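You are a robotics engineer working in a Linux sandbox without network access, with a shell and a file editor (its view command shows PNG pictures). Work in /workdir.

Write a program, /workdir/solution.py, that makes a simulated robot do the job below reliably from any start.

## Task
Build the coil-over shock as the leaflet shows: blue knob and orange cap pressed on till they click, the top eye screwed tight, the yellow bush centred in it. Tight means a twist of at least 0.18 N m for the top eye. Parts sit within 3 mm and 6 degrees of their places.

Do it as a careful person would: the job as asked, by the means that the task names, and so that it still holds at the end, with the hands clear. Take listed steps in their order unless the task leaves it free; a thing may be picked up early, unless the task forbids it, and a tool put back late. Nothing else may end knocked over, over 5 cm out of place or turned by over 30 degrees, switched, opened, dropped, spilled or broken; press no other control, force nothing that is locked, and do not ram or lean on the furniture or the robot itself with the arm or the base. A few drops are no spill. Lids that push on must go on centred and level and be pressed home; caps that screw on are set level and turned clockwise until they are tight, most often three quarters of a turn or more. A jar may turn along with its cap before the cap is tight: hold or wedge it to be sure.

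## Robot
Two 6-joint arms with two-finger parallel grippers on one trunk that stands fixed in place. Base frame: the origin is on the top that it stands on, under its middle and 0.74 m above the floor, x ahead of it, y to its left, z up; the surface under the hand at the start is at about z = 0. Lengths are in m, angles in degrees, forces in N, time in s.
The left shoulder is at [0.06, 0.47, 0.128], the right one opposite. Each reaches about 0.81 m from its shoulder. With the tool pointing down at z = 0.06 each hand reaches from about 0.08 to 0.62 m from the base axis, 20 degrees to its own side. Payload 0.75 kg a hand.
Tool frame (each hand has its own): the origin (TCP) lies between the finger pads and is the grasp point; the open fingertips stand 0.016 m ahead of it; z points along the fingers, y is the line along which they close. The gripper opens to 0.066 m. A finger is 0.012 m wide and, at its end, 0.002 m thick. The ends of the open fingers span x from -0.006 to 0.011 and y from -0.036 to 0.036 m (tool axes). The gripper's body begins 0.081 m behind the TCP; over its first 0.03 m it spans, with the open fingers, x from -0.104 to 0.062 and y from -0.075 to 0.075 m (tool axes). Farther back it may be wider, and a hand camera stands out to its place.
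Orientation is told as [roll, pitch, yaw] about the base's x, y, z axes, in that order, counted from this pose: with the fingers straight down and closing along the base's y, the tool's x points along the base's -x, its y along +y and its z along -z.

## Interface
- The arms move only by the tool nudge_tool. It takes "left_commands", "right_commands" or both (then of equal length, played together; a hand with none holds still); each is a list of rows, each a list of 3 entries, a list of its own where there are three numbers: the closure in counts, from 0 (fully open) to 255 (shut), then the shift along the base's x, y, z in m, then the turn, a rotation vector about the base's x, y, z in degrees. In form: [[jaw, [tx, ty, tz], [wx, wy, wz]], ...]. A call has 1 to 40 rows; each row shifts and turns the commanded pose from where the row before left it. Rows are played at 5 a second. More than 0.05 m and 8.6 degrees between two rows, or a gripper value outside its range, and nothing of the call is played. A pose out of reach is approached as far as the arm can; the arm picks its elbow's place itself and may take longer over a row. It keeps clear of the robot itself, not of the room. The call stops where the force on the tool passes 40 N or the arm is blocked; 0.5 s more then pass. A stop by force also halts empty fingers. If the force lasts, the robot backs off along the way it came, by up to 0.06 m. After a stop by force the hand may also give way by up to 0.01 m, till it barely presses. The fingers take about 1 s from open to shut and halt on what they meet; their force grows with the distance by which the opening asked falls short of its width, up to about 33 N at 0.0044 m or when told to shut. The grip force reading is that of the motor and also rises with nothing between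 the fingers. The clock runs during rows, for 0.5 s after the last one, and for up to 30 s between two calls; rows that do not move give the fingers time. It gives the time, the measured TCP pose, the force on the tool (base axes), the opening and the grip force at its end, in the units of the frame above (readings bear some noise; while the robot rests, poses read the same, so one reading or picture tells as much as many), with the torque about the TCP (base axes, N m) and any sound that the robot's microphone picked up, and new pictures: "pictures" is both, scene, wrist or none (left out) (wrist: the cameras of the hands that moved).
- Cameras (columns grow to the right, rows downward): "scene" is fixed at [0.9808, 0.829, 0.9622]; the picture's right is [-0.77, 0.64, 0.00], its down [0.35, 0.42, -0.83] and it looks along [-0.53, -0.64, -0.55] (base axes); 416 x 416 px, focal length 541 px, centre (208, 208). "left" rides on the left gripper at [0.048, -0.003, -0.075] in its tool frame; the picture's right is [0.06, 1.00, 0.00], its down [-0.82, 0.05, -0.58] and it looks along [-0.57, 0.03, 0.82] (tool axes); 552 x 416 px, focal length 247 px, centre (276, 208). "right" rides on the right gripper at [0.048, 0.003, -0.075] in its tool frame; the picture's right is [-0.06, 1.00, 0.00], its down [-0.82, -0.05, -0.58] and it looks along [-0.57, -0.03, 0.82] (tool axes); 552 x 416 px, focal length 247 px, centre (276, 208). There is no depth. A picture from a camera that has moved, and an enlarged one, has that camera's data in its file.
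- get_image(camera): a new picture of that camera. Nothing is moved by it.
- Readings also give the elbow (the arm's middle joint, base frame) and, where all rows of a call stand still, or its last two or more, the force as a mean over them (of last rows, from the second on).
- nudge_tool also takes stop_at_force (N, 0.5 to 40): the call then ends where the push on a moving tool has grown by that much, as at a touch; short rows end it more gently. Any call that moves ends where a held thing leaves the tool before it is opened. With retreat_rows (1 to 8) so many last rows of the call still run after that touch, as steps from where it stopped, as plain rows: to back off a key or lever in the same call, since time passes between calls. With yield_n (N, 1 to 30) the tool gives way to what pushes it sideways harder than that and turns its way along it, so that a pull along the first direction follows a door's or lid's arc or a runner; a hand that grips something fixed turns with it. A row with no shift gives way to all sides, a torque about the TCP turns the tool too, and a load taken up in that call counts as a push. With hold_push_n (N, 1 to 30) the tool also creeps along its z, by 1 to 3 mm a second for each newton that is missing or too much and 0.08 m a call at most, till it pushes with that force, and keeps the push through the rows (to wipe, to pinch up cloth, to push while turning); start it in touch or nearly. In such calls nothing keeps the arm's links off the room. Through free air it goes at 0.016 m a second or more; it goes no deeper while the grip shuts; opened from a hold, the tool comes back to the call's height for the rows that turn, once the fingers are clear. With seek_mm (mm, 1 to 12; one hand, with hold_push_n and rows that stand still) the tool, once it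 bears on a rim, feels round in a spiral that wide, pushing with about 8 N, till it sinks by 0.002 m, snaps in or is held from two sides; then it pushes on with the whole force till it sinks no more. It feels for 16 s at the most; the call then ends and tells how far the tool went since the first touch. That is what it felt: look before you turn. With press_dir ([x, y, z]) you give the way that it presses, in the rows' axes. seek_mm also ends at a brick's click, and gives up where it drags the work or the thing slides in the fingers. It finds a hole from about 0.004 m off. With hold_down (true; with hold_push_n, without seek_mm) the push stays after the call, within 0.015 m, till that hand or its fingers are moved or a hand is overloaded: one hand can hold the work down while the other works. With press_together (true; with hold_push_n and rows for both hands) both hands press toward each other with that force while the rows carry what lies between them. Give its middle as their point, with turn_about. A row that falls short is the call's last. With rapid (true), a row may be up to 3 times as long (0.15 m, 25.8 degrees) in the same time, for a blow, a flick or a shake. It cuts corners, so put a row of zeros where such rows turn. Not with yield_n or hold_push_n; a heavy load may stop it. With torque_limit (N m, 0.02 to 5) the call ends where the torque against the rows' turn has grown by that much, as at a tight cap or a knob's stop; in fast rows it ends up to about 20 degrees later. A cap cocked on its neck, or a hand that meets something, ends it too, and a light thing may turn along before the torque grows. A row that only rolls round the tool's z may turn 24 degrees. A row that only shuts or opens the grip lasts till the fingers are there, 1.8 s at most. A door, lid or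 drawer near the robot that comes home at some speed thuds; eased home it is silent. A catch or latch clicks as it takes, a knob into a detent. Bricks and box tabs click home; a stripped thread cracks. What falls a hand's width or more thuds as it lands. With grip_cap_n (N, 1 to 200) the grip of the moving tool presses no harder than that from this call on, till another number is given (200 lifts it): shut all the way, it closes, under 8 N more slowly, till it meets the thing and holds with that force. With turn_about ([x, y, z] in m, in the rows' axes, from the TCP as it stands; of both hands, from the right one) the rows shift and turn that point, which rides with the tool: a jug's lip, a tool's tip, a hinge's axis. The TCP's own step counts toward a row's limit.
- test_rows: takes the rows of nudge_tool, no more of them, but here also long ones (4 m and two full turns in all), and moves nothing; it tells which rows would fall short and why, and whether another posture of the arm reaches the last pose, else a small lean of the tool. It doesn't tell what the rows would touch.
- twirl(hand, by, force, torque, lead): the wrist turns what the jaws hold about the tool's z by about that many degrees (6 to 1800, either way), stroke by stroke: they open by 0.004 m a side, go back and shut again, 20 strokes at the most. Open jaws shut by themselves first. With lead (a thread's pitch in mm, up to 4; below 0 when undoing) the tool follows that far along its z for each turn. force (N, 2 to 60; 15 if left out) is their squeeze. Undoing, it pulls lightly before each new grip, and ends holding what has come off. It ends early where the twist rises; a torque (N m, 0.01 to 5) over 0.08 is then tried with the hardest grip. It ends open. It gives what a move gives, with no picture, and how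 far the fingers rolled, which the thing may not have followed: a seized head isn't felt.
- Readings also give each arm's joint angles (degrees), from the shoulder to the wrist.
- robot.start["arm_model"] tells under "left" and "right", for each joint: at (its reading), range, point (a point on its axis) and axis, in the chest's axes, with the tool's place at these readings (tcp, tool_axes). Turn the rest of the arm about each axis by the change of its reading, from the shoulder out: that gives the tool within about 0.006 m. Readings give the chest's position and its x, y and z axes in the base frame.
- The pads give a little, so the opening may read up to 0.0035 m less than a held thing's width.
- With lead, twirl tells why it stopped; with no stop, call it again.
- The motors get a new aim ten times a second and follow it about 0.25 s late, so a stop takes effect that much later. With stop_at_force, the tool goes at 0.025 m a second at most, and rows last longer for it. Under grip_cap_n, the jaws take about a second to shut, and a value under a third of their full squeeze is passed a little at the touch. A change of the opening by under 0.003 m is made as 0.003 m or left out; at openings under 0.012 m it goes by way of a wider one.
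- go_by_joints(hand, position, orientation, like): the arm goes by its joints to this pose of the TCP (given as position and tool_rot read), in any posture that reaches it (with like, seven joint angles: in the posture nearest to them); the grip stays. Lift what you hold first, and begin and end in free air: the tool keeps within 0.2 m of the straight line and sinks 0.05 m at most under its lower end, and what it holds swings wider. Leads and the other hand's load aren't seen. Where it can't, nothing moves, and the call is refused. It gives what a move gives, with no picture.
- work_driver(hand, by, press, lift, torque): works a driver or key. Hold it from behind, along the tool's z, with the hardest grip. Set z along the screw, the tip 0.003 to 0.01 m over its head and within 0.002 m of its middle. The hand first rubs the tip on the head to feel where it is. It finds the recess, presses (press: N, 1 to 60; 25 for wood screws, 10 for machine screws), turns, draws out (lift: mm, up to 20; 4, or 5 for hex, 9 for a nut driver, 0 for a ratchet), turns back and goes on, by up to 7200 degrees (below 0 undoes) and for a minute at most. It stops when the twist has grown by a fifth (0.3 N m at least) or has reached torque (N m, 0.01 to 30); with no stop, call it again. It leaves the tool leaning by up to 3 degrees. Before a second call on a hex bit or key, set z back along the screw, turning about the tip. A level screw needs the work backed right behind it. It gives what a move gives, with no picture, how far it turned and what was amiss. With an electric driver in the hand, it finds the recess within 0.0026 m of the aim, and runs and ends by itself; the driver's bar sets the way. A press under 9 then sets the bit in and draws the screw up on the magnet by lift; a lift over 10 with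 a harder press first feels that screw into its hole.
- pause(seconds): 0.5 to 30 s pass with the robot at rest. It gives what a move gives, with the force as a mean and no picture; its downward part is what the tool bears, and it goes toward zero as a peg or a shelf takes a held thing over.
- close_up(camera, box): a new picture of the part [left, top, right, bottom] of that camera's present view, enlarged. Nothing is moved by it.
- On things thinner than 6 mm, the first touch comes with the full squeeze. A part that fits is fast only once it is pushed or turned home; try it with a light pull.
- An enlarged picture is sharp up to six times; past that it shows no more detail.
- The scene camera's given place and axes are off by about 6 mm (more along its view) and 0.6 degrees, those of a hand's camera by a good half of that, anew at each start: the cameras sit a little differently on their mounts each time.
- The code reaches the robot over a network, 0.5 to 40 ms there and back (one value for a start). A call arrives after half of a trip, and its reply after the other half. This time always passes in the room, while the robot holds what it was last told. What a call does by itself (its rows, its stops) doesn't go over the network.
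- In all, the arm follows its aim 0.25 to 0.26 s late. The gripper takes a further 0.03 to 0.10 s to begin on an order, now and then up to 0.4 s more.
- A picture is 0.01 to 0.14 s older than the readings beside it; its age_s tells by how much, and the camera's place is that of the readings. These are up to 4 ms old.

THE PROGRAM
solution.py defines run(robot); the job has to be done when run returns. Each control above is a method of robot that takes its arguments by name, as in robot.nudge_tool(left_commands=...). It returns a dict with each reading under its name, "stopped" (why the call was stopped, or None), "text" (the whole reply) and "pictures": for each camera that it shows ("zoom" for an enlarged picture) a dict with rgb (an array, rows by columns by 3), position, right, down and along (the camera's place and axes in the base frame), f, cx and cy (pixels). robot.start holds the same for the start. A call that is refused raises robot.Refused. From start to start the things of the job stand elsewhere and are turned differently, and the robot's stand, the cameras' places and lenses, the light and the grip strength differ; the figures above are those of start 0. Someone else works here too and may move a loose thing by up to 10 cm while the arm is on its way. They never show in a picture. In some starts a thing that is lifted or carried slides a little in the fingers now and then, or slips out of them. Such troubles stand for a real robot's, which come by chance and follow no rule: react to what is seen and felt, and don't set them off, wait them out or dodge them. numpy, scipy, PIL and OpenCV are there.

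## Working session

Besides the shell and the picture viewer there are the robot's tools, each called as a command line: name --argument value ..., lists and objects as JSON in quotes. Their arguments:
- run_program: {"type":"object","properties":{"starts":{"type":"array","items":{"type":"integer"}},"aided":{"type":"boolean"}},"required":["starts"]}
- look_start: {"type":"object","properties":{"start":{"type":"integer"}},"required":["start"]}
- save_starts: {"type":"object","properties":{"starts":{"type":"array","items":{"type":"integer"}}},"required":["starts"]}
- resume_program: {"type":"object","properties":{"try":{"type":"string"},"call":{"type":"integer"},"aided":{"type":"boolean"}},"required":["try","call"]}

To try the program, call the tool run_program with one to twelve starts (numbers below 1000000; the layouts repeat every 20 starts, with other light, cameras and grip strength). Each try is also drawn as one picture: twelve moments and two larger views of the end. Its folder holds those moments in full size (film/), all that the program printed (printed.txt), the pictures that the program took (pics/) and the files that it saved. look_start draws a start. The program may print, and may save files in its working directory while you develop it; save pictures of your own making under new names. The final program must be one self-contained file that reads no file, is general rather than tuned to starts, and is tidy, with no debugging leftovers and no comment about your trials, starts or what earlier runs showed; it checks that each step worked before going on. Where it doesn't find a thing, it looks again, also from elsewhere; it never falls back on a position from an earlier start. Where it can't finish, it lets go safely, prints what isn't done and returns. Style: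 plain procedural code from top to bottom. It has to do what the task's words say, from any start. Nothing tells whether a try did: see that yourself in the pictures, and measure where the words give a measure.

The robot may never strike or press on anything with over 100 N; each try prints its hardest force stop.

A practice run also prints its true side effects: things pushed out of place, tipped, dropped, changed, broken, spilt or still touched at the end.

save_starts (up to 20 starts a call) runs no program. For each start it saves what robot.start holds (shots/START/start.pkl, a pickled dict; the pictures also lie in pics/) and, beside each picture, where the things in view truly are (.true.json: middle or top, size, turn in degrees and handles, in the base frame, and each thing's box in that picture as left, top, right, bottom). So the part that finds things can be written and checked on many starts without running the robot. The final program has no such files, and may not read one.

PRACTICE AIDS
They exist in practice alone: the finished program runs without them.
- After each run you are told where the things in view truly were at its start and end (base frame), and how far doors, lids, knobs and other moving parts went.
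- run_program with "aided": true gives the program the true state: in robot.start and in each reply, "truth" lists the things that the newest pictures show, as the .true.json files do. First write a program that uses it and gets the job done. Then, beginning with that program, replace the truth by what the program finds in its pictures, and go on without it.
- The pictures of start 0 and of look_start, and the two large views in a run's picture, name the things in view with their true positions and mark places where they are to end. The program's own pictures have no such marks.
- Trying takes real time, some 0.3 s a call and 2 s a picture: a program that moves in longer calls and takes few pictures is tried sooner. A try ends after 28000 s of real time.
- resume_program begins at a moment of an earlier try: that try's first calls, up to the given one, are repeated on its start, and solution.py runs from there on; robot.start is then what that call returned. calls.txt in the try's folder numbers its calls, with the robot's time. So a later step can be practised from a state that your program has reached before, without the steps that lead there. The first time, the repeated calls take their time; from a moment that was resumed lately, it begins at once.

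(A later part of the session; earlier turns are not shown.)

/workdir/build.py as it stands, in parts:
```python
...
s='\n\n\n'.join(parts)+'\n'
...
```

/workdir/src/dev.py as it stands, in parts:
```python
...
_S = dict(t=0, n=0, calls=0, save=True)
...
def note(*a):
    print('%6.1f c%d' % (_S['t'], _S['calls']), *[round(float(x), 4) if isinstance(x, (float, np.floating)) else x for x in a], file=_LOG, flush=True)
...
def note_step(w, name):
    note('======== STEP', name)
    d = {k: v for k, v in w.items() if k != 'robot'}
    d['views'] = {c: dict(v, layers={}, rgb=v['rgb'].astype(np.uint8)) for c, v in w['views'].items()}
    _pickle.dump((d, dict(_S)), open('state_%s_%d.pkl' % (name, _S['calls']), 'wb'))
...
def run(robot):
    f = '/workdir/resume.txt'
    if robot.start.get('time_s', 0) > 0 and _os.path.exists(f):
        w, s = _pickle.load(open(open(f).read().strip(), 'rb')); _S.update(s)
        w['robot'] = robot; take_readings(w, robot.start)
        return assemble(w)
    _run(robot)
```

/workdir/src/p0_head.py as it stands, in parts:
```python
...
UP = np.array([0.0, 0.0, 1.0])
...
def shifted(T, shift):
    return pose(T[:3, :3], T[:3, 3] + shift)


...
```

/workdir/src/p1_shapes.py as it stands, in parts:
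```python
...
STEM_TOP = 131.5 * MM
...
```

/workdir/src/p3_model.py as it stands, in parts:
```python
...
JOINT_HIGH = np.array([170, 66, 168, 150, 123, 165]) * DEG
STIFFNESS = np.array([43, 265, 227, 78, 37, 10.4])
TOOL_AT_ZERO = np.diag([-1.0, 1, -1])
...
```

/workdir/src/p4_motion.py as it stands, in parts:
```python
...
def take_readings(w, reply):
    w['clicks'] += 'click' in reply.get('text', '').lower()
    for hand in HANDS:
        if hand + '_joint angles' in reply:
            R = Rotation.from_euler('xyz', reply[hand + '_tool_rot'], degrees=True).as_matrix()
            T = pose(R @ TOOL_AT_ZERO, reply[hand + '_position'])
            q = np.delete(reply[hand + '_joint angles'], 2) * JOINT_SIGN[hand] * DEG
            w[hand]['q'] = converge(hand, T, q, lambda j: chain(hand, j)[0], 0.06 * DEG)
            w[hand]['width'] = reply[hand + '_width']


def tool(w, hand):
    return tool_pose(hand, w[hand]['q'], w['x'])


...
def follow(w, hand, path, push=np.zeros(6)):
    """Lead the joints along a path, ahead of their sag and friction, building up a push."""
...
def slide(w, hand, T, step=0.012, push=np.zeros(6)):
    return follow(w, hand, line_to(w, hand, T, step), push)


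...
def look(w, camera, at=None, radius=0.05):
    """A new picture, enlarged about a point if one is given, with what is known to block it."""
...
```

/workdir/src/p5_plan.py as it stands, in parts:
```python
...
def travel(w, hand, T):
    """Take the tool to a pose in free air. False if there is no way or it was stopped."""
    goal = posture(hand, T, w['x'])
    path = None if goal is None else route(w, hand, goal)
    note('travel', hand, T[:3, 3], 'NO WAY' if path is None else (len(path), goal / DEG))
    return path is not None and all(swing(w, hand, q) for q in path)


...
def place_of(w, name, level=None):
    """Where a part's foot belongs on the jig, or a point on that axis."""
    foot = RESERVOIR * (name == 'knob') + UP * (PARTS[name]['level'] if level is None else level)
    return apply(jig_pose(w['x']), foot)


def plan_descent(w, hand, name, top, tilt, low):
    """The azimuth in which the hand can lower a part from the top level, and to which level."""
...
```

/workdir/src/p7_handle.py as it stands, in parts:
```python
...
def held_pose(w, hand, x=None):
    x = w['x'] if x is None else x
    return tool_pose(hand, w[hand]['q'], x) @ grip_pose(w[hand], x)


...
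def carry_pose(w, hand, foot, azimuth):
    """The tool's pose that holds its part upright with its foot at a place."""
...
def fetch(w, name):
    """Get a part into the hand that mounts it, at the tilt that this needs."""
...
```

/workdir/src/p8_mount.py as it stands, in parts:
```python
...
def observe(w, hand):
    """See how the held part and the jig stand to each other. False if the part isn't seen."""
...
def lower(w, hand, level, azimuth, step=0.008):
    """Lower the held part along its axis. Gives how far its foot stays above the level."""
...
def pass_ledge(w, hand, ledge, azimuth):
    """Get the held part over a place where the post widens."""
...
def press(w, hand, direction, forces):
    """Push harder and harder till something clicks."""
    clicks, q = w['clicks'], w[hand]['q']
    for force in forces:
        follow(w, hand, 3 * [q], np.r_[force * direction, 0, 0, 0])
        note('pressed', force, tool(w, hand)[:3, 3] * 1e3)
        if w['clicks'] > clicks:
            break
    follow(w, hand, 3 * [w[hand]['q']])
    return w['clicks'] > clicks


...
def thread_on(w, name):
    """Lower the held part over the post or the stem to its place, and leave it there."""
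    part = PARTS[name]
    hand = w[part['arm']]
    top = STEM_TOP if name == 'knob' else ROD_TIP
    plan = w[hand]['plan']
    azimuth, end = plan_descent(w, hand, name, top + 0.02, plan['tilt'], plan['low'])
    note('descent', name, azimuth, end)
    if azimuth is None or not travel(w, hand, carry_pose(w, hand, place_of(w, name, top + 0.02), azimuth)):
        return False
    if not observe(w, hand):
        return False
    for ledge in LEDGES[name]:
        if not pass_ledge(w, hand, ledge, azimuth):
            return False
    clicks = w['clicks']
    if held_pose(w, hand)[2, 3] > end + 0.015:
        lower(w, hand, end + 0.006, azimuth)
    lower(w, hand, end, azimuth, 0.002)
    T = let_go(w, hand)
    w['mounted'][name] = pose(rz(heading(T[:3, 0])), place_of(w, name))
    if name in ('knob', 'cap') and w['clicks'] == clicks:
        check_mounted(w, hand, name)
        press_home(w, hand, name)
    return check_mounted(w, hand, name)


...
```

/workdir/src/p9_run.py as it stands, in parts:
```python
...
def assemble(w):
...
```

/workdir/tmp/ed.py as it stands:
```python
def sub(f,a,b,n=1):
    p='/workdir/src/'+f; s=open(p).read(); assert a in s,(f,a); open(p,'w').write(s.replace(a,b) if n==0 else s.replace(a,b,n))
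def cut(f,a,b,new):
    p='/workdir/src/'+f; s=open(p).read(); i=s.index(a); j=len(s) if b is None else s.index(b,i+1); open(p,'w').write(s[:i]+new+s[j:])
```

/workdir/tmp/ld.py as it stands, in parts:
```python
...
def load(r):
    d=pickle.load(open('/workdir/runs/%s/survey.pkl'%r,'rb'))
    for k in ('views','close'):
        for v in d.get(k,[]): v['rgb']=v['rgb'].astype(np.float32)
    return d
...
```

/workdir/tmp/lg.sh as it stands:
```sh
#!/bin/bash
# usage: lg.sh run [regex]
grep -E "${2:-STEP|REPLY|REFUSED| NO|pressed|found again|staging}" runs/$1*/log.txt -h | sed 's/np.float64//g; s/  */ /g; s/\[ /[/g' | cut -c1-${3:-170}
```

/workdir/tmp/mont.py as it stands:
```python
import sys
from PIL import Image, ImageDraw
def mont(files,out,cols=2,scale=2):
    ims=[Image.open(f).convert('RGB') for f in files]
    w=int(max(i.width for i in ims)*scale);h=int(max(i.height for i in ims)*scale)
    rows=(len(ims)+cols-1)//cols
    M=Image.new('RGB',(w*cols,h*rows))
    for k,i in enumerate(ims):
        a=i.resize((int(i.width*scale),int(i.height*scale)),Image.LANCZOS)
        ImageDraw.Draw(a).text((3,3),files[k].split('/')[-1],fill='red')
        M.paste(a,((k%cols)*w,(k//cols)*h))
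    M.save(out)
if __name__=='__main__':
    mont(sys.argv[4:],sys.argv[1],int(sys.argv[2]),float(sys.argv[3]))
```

View /workdir/tmp/a.png

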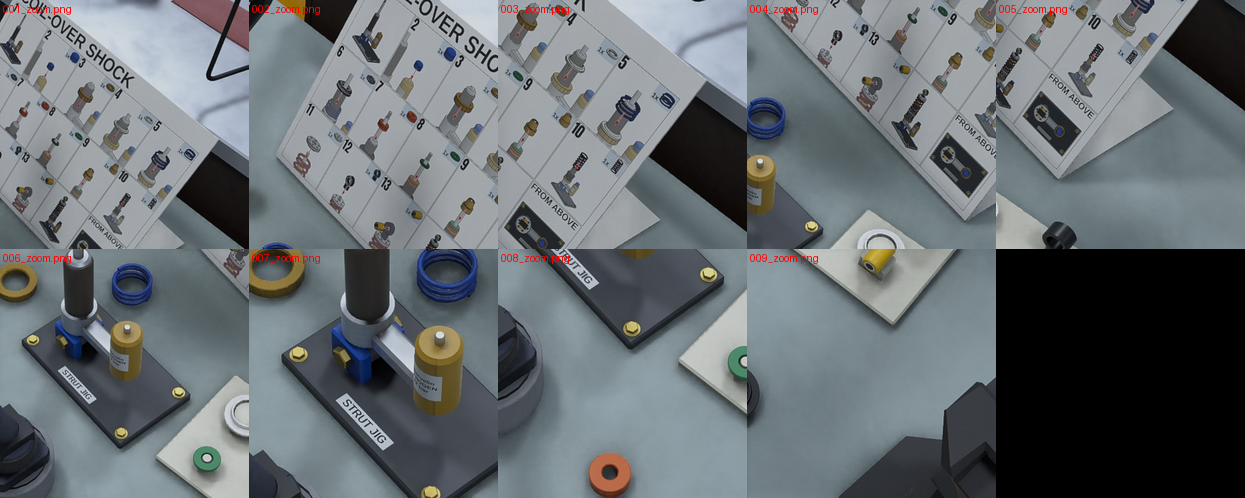

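```bash
cd /workdir && python3 - <<'E'
exec(open('/workdir/tmp/ed.py').read())
sub('dev.py',"w, s = _pickle.load(open(open(f).read().strip(), 'rb')); _S.update(s)","spec = open(f).read().split(); w, s = _pickle.load(open(spec[0], 'rb')); _S.update(s)")
sub('dev.py',"        return assemble(w)","        if len(spec) > 1: return exec(open(spec[1]).read(), dict(globals(), w=w))\n        return assemble(w)")
sub('p3_model.py',"STIFFNESS = np.array([43, 265, 227, 78, 37, 10.4])","STIFFNESS = np.array([150, 270, 350, 100, 150, 40])")
sub('p4_motion.py',"""    w['clicks'] += 'click' in reply.get('text', '').lower()
""","""    w['clicks'] += any(line.startswith('heard') and ('snap' in line or 'click' in line)
                       for line in reply.get('text', '').split('\\n'))
""")
sub('p4_motion.py',"""            w[hand]['width'] = reply[hand + '_width']
""","""            w[hand]['width'] = reply[hand + '_width']
            w[hand]['force'] = np.array(reply[hand + '_ft_force'])
            w[hand]['torque'] = np.array(reply[hand + '_ft_torque'])
""")
sub('p8_mount.py',"note('pressed', force, tool(w, hand)[:3, 3] * 1e3)","note('pressed', force, tool(w, hand)[:3, 3] * 1e3, w[hand]['force'])")
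sub('p8_mount.py',"    plan = w[hand]['plan']\n","    plan = w[hand]['plan']\n    note_step(w, 'held' + name)\n")
E
python3 build.py; cat > exp.py <<'E'
name='knob'; hand=w['far']
fetch(w,name); note_step(w,'heldknob')
plan=w[hand]['plan']
azimuth,end=plan_descent(w,hand,name,STEM_TOP+.02,plan['tilt'],plan['low'])
travel(w,hand,carry_pose(w,hand,place_of(w,name,STEM_TOP+.02),azimuth)); observe(w,hand)
pass_ledge(w,hand,STEM_TOP,azimuth)
def pic(tag):
    v=look(w,'scene',place_of(w,name),0.01); cv2.imwrite('k_%s.png'%tag,v['rgb'][...,::-1])
    note('state',tag,tool(w,hand)[:3,3]*1e3,w[hand]['force'])
lower(w,hand,0.1245,azimuth,0.001); pic('a')
for f in (5,10,15,20):
    press(w,hand,-UP,[f]); pic('b%d'%f)
    q=w[hand]['q']; z=held_pose(w,hand)[2,3]
    slide(w,hand,shifted(tool(w,hand),[0,0,.004]),.001); pic('c%d'%f)
    follow(w,hand,[q,q])
E
echo "/workdir/runs/016_start10/state_knob_30.pkl /workdir/exp.py" > resume.txt
```

```text
1609 lines; long: 
```

resume_program --try "016_start10" --call 30

```text
start 10: the program ran to its end; ended at 104 s after 79 calls; force stops 0; side effects: co knob is still touched; picture: runs/018_start10/film.png
truly, at the start (base frame, m): preload ring middle [0.255, -0.313, 0.006], turned 120.0 degrees; thrust seat middle [0.072, 0.159, 0.027], turned 93.0 degrees; helper spring middle [0.141, -0.196, 0.014], turned 124.0 degrees; spring coupler middle [0.233, 0.272, 0.009], turned 73.0 degrees; travel packer middle [0.148, 0.163, 0.025], turned 93.0 degrees; bump cone middle [0.192, -0.404, 0.015], turned 76.0 degrees; main spring middle [0.053, -0.286, 0.051], turned 54.0 degrees; top perch middle [0.283, -0.181, 0.007], turned 87.0 degrees; eye bush middle [0.132, 0.262, 0.032], turned 93.0 degrees;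 body cap middle [0.237, 0.025, 0.006], turned 117.0 degrees; top eye middle [0.052, 0.258, 0.046], turned 93.0 degrees; adjuster knob middle [0.141, -0.297, 0.008], turned 75.0 degrees
truly, at the end (base frame, m): preload ring middle [0.255, -0.313, 0.006], turned 120.0 degrees; thrust seat middle [0.072, 0.159, 0.027], turned 93.0 degrees; helper spring middle [0.141, -0.196, 0.014], turned 124.0 degrees; spring coupler middle [0.233, 0.272, 0.009], turned 73.0 degrees; travel packer middle [0.148, 0.163, 0.025], turned 93.0 degrees; bump cone middle [0.192, -0.404, 0.015], turned 76.0 degrees; main spring middle [0.053, -0.286, 0.051], turned 54.0 degrees; top perch middle [0.283, -0.181, 0.007], turned 87.0 degrees; eye bush middle [0.132, 0.262, 0.032], turned 93.0 degrees; body cap middle [0.237, 0.025, 0.006], turned 117.0 degrees; top eye middle [0.052, 0.258, 0.046], turned 93.0 degrees; adjuster knob middle [0.13, -0.006, 0.132], turned -73.0 degrees; spring board middle [0.099, 0.211, 0.014], turned 93.0 degrees; leaflet middle [-0.185, 0.032, 0.133], turned 86.0 degrees
[ WARN:0@59.605] global loadsave.cpp:1063 imwrite_ Unsupported depth image for selected encoder is fallbacked to CV_8U.
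```

```bash
cd /workdir && tmp/lg.sh 018 'state|pressed|REPLY|lowered|STEP'; python3 tmp/mont.py tmp/a.png 5 0.7 runs/018*/k_{a,b5,c5,b10,c10,b15,c15,b20,c20}.png
```

```text
 70.8 c70 ======== STEP heldknob
 80.0 c81 lowered 0.1275 [0.2 -0.96 0.15]
 82.1 c84 lowered 0.1245 [0.19 -0.46 -0.28]
 82.1 c85 state a [132.94 -3.79 146.08] [-0.8 6.2 1.6]
 83.4 c86 pressed 5 [133.01 -3.81 146.46] [-0.6 -1.5 2.8]
 84.7 c88 state b5 [133. -3.91 146.86] [-1.3 5.6 -3.5]
 86.5 c90 state c5 [132.96 -4.05 149.8 ] [-0.6 1.1 -5.3]
 88.9 c92 pressed 10 [132.66 -3.62 146.47] [-0.5 0.9 4.1]
 90.2 c94 state b10 [132.79 -3.74 146.68] [-0.8 4.5 -2.1]
 92.0 c96 state c10 [132.96 -4.55 150.67] [0.1 1.3 -4.6]
 94.5 c98 pressed 15 [132.52 -3.81 145.45] [0.5 -1. 7.8]
 95.8 c100 state b15 [132.69 -4.2 146.35] [-0.5 4.5 0.1]
 97.5 c102 state c15 [133.17 -4.61 150.08] [0.4 3.7 -4.6]
 100.0 c104 pressed 20 [132.48 -3.81 145.27] [1. -3.8 13.6]
 101.3 c106 state b20 [132.5 -4.21 145.75] [0. 3. 0.7]
 103.0 c108 state c20 [132.76 -4.41 149.26] [0.4 1.1 -5.7]
```

View /workdir/tmp/a.png

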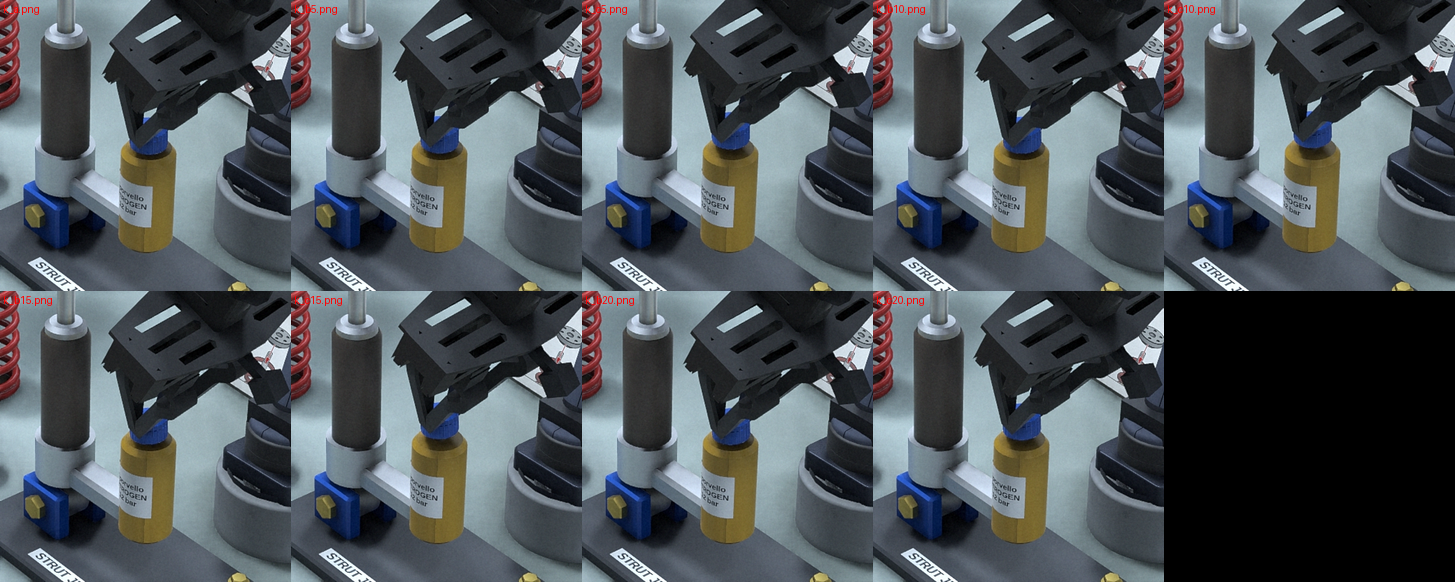

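```bash
cd /workdir && wc -l src/*.py && cat src/p0*.py src/p1*.py
```

```text
   42 src/dev.py
   99 src/p0_head.py
  121 src/p1_shapes.py
  292 src/p2_vision.py
  139 src/p3_model.py
  185 src/p4_motion.py
  215 src/p5_plan.py
  211 src/p6_find.py
  116 src/p7_handle.py
  124 src/p8_mount.py
   44 src/p9_run.py
 1588 total
"""Build the coil-over shock on its jig, in the order of the leaflet.

The jig and the parts are found by fitting their shapes to the edges in the pictures. Each such
fit also corrects a model of the arms, whose readings are some millimetres and degrees off.
Poses are 4 x 4 matrices in the base frame; shapes are given in millimetres.
"""
import cv2
import numpy as np
from scipy.spatial import ConvexHull
from scipy.spatial.transform import Rotation

MM = 0.001
DEG = np.pi / 180
UP = np.array([0.0, 0.0, 1.0])
RNG = np.random.default_rng(0)


# ---------------------------------------------------------------------------------------------
# Geometry
# ---------------------------------------------------------------------------------------------

def norm(v):
    return np.linalg.norm(v, axis=-1)


def unit(v):
    return v / (norm(v)[..., None] + 1e-12)


def ramp(x, low, high):
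    return np.clip((x - low) / (high - low), 0, 1)


def wrap(angle, period=2 * np.pi):
    return (angle + period / 2) % period - period / 2


def grid(xs, ys, zs):
    return np.stack(np.meshgrid(xs, ys, zs, indexing='ij'), -1).reshape(-1, 3).astype(float)


def rot(vector):
    return Rotation.from_rotvec(vector).as_matrix()


def rotvec(R):
    return Rotation.from_matrix(R).as_rotvec()


def ry(angle):
    c, s = np.cos(angle), np.sin(angle)
    return np.array([[c, 0, s], [0, 1.0, 0], [-s, 0, c]])


def rz(angle):
    c, s = np.cos(angle), np.sin(angle)
    return np.array([[c, -s, 0], [s, c, 0], [0, 0, 1.0]])


def heading(v):
    return np.arctan2(v[1], v[0])


def pose(R=np.eye(3), place=(0, 0, 0)):
    T = np.eye(4)
    T[:3, :3], T[:3, 3] = R, place
    return T


def inv(T):
    return pose(T[:3, :3].T, -T[:3, :3].T @ T[:3, 3])


def apply(T, points):
    return np.asarray(points) @ T[:3, :3].T + T[:3, 3]


def shifted(T, shift):
    return pose(T[:3, :3], T[:3, 3] + shift)


def nudged(T, change):
    """T after a shift and a turn about its own origin, both in base axes."""
    return pose(rot(change[3:]) @ T[:3, :3], T[:3, 3] + change[:3])


def gap(T, T0):
    """The change that takes T0 to T."""
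    return np.r_[T[:3, 3] - T0[:3, 3], rotvec(T[:3, :3] @ T0[:3, :3].T)]


def lean(T):
    """The angle between a pose's z axis and the vertical."""
    return np.arccos(np.clip(T[2, 2], -1, 1))


def spread(mm, degrees):
    """Covariance of a pose from the standard deviations of its shift and turn."""
    return np.diag(np.r_[np.ones(3) * mm * MM, np.ones(3) * degrees * DEG] ** 2)
# ---------------------------------------------------------------------------------------------
# Shapes
# ---------------------------------------------------------------------------------------------

def lathe(profile, colour='', T=np.eye(4)):
    """A body of revolution, from the corners r, z, r, z, ... of its section."""
    return dict(profile=np.reshape(profile, (-1, 2)) * MM, T=T, colour=colour)


def block(corners, colour=''):
    """A convex body."""
    corners = np.asarray(corners) * MM
    hull = ConvexHull(corners)
    lines = [corners[np.intersect1d(hull.simplices[i], hull.simplices[j])]
             for i, others in enumerate(hull.neighbors) for j in others
             if j > i and hull.equations[i, :3] @ hull.equations[j, :3] < 0.999]
    return dict(planes=hull.equations, lines=lines, colour=colour)


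def tube(inner, outer, height, colour=''):
    return lathe([inner, 0, outer, 0, outer, height, inner, height], colour)


def coil(radius, wire, turns, levels, colour):
    """A spring whose wire passes the given heights after the given numbers of turns."""
    t = np.linspace(0, turns[-1], int(turns[-1] * 2 * np.pi * radius / wire * 1.5))
    path = np.c_[radius * np.cos(2 * np.pi * t), radius * np.sin(2 * np.pi * t),
                 np.interp(t, turns, levels)]
    return dict(wire=path * MM, radius=wire * MM, colour=colour)


def sunk(shape):
    """A shape as it shows on the table, whose mat hides its foot."""
    return [dict(body, profile=np.maximum(body['profile'], [0, TABLE_TOP]))
            if 'profile' in body and body['T'][2, 2] == 1 else body for body in shape]


TABLE_TOP = 2 * MM
BOARD_TOP = 12 * MM
PEG_TOP = 22 * MM
ROD_TIP = 258.3 * MM
BODY_TOP = 172.7 * MM
STEM_TOP = 131.5 * MM
RESERVOIR = np.array([85, 0, 0]) * MM
BOLTS = grid([-36, 132], [-44, 44], [0]) * MM
SIDEWAYS = rot([np.pi / 2, 0, 0])
EYE_MIDDLE = np.array([0, 0, 31]) * MM

JIG = [
    lathe([0, 52.3, 21, 52.3, 21, 82.6, 0, 82.6]),
    lathe([0, 82.6, 16.5, 82.6, 16.5, 165.4, 0, 165.4], 'dark'),
    lathe([0, 165.4, 14.1, 165.4, 14.1, 169.1, 11, 172.7, 5.9, 172.7, 5.9, 241.6, 4.8, 242.5,
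           4.8, 257.2, 4, 258.3, 0, 258.3]),
    lathe([0, 52.2, 17.9, 52.2, 17.9, 118.2, 15, 122.3, 0, 122.3], 'gold', pose(place=RESERVOIR)),
    lathe([0, 122.3, 3.5, 122.3, 3.5, 131.5, 0, 131.5], '', pose(place=RESERVOIR)),
    block(grid([-46.9, 142.9], [-55, 55], [2, 10.4]), 'dark'),
    block(grid([-18.2, 18.2], [-23, -11.4], [12.8, 48.1]), 'blue'),
    block(grid([-18.2, 18.2], [11.4, 23], [12.8, 48.1]), 'blue'),
] + [lathe([0, 12.4, 7.7, 12.4, 7.7, 13.4, 0, 13.4], 'gold', pose(place=p)) for p in BOLTS]

SHAPE = {
    'knob': [lathe([0, 0, 12, 0, 12, 13, 9.7, 15, 0, 15], 'blue')],
    'ring': [lathe([18.8, 0, 27.9, 0, 27.9, 11.3, 27.3, 12, 18.8, 12, 17.3, 10.5, 17.3, 1.5],
                   'gold')],
    'seat': [lathe([17.6, 0, 26.8, 0, 27.5, 0.7, 27.5, 3.3, 26.8, 4, 20.4, 4, 18.8, 9, 17.6, 9],
                   'pale')],
    'helper': [coil(23, 2.37, [0, 0.85, 2.65, 3.5], [2.3, 5.3, 22.6, 25.6], 'blue')],
    'coupler': [lathe([17.7, 0, 18.8, 0, 20.4, 5, 27.5, 5.5, 27.5, 12.5, 20.4, 13, 18.8, 18,
                       17.7, 18], 'dark')],
    'cap': [lathe([14.3, 0, 16.9, 0, 16.9, 11.4, 16.3, 12, 7.2, 12, 6.4, 11.3, 6.4, 8, 14.3, 8],
                  'orange')],
    'packer': [lathe([6.4, 0, 15.5, 0, 15.5, 4.4, 15, 5, 7.2, 5, 6.4, 4.2], 'green')],
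    'cone': [lathe([6.3, 0, 15.3, 0, 15.3, 14.4, 12.3, 15.4, 9.9, 30, 6.3, 30], 'gold')],
    'spring': [coil(24, 3, [0, 0.85, 6.15, 7], [3, 7, 95, 99], 'red')],
    'perch': [lathe([6.3, 0, 18.8, 0, 20.4, 5, 27.5, 5.5, 27.5, 12.3, 26.8, 13, 7.2, 13, 6.3, 12],
                    'pale')],
    'eye': [lathe([10.6, -10, 16, -10, 16, 10, 10.6, 10], 'dark', pose(SIDEWAYS, EYE_MIDDLE)),
            lathe([0, 0, 11, 0, 11, 16.5, 0, 16.5], 'dark')],
    'bush': [lathe([4.5, -16, 8.4, -16, 10, -13.5, 10, 13.5, 8.4, 16, 4.5, 16], 'gold',
                   pose(SIDEWAYS, [0, 0, 10 * MM]))],
}

# Parts that aren't round: a round stand-in to search with, and the yaws in which they can stand.
STAND_IN = {'helper': ([tube(21, 25, 26, 'blue')], np.arange(0, 360, 60) * DEG),
            'spring': ([tube(21, 26, 100, 'red')], np.arange(0, 360, 45) * DEG),
            'eye': ([tube(0, 13, 45, 'dark')], np.arange(0, 180, 30) * DEG),
            'bush': ([tube(0, 13, 17, 'gold')], np.arange(0, 180, 30) * DEG)}

# For each part, in the leaflet's order: the arm that mounts it, the tilt of the fingers, and in
# millimetres its radius and height, its width in the grip, the height of the fingertips above its
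# foot, the height of its foot when mounted, and the radius of the peg on which it is kept.
PARTS = {name: dict(arm=arm, tilt=tilt * DEG, **dict(zip(
    ('radius', 'height', 'width', 'low', 'level', 'peg'), np.array(sizes) * MM)))
    for name, arm, tilt, *sizes in [
        ('knob', 'far', 30, 12, 15, 24, 4, 123.5, 0),
        ('ring', 'near', 50, 28, 12, 55.8, 3, 82.6, 0),
        ('seat', 'far', 45, 27.5, 9, 55, -2.5, 94.6, 20),
        ('helper', 'near', 45, 26, 28, 52, 10, 98.6, 0),
        ('coupler', 'far', 45, 27.5, 18, 55, 5.5, 121.6, 0),
        ('cap', 'far', 35, 17, 12, 34, 3, 165.4, 0),
        ('packer', 'far', 35, 15.5, 5, 31, -2, 177.4, 9),
        ('cone', 'near', 35, 15.5, 30, 31, 4, 182.4, 0),
        ('spring', 'near', 30, 27.5, 102, 55, 78, 134.6, 0),
        ('perch', 'near', 25, 27.5, 13, 55, 5.5, 231.6, 0),
        ('eye', 'far', 35, 17, 47, 32, 28, 244.6, 9),
        ('bush', 'far', 35, 19, 20, 20, 5, 265.6, 14)]}

FINGER_LINES = np.array([[[10.3, 0, 14.5], [-0.3, 0, 14.8]], [[-0.7, 0, 13.5], [-7.3, 0, -24]],
                         [[10.3, 0, 13], [16.5, 11.8, -16.3]], [[9.4, 0, -21.5], [13.8, 0, -37.8]]])
FINGER_SOLIDS = [
    block(np.r_[grid([-1.5, 11.5], [-0.3, 2], [15.5]), grid([-15, 23], [-0.3, 24], [-45]),
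                grid([-15, 23], [-0.3, 24], [-70])]),
    block(np.r_[grid([20, 29], [-0.3, 34], [-46]), grid([20, 36], [-0.3, 34], [-57, -70])]),
]
MIRROR = np.diag([1.0, -1, 1, 1])


def finger_outline(width):
    """The fingers' sharp edges, in the tool frame."""
    lines = FINGER_LINES * MM + [0, width / 2, 0]
    return [dict(lines=np.r_[lines, lines * [1, -1, 1]], colour='')]
```

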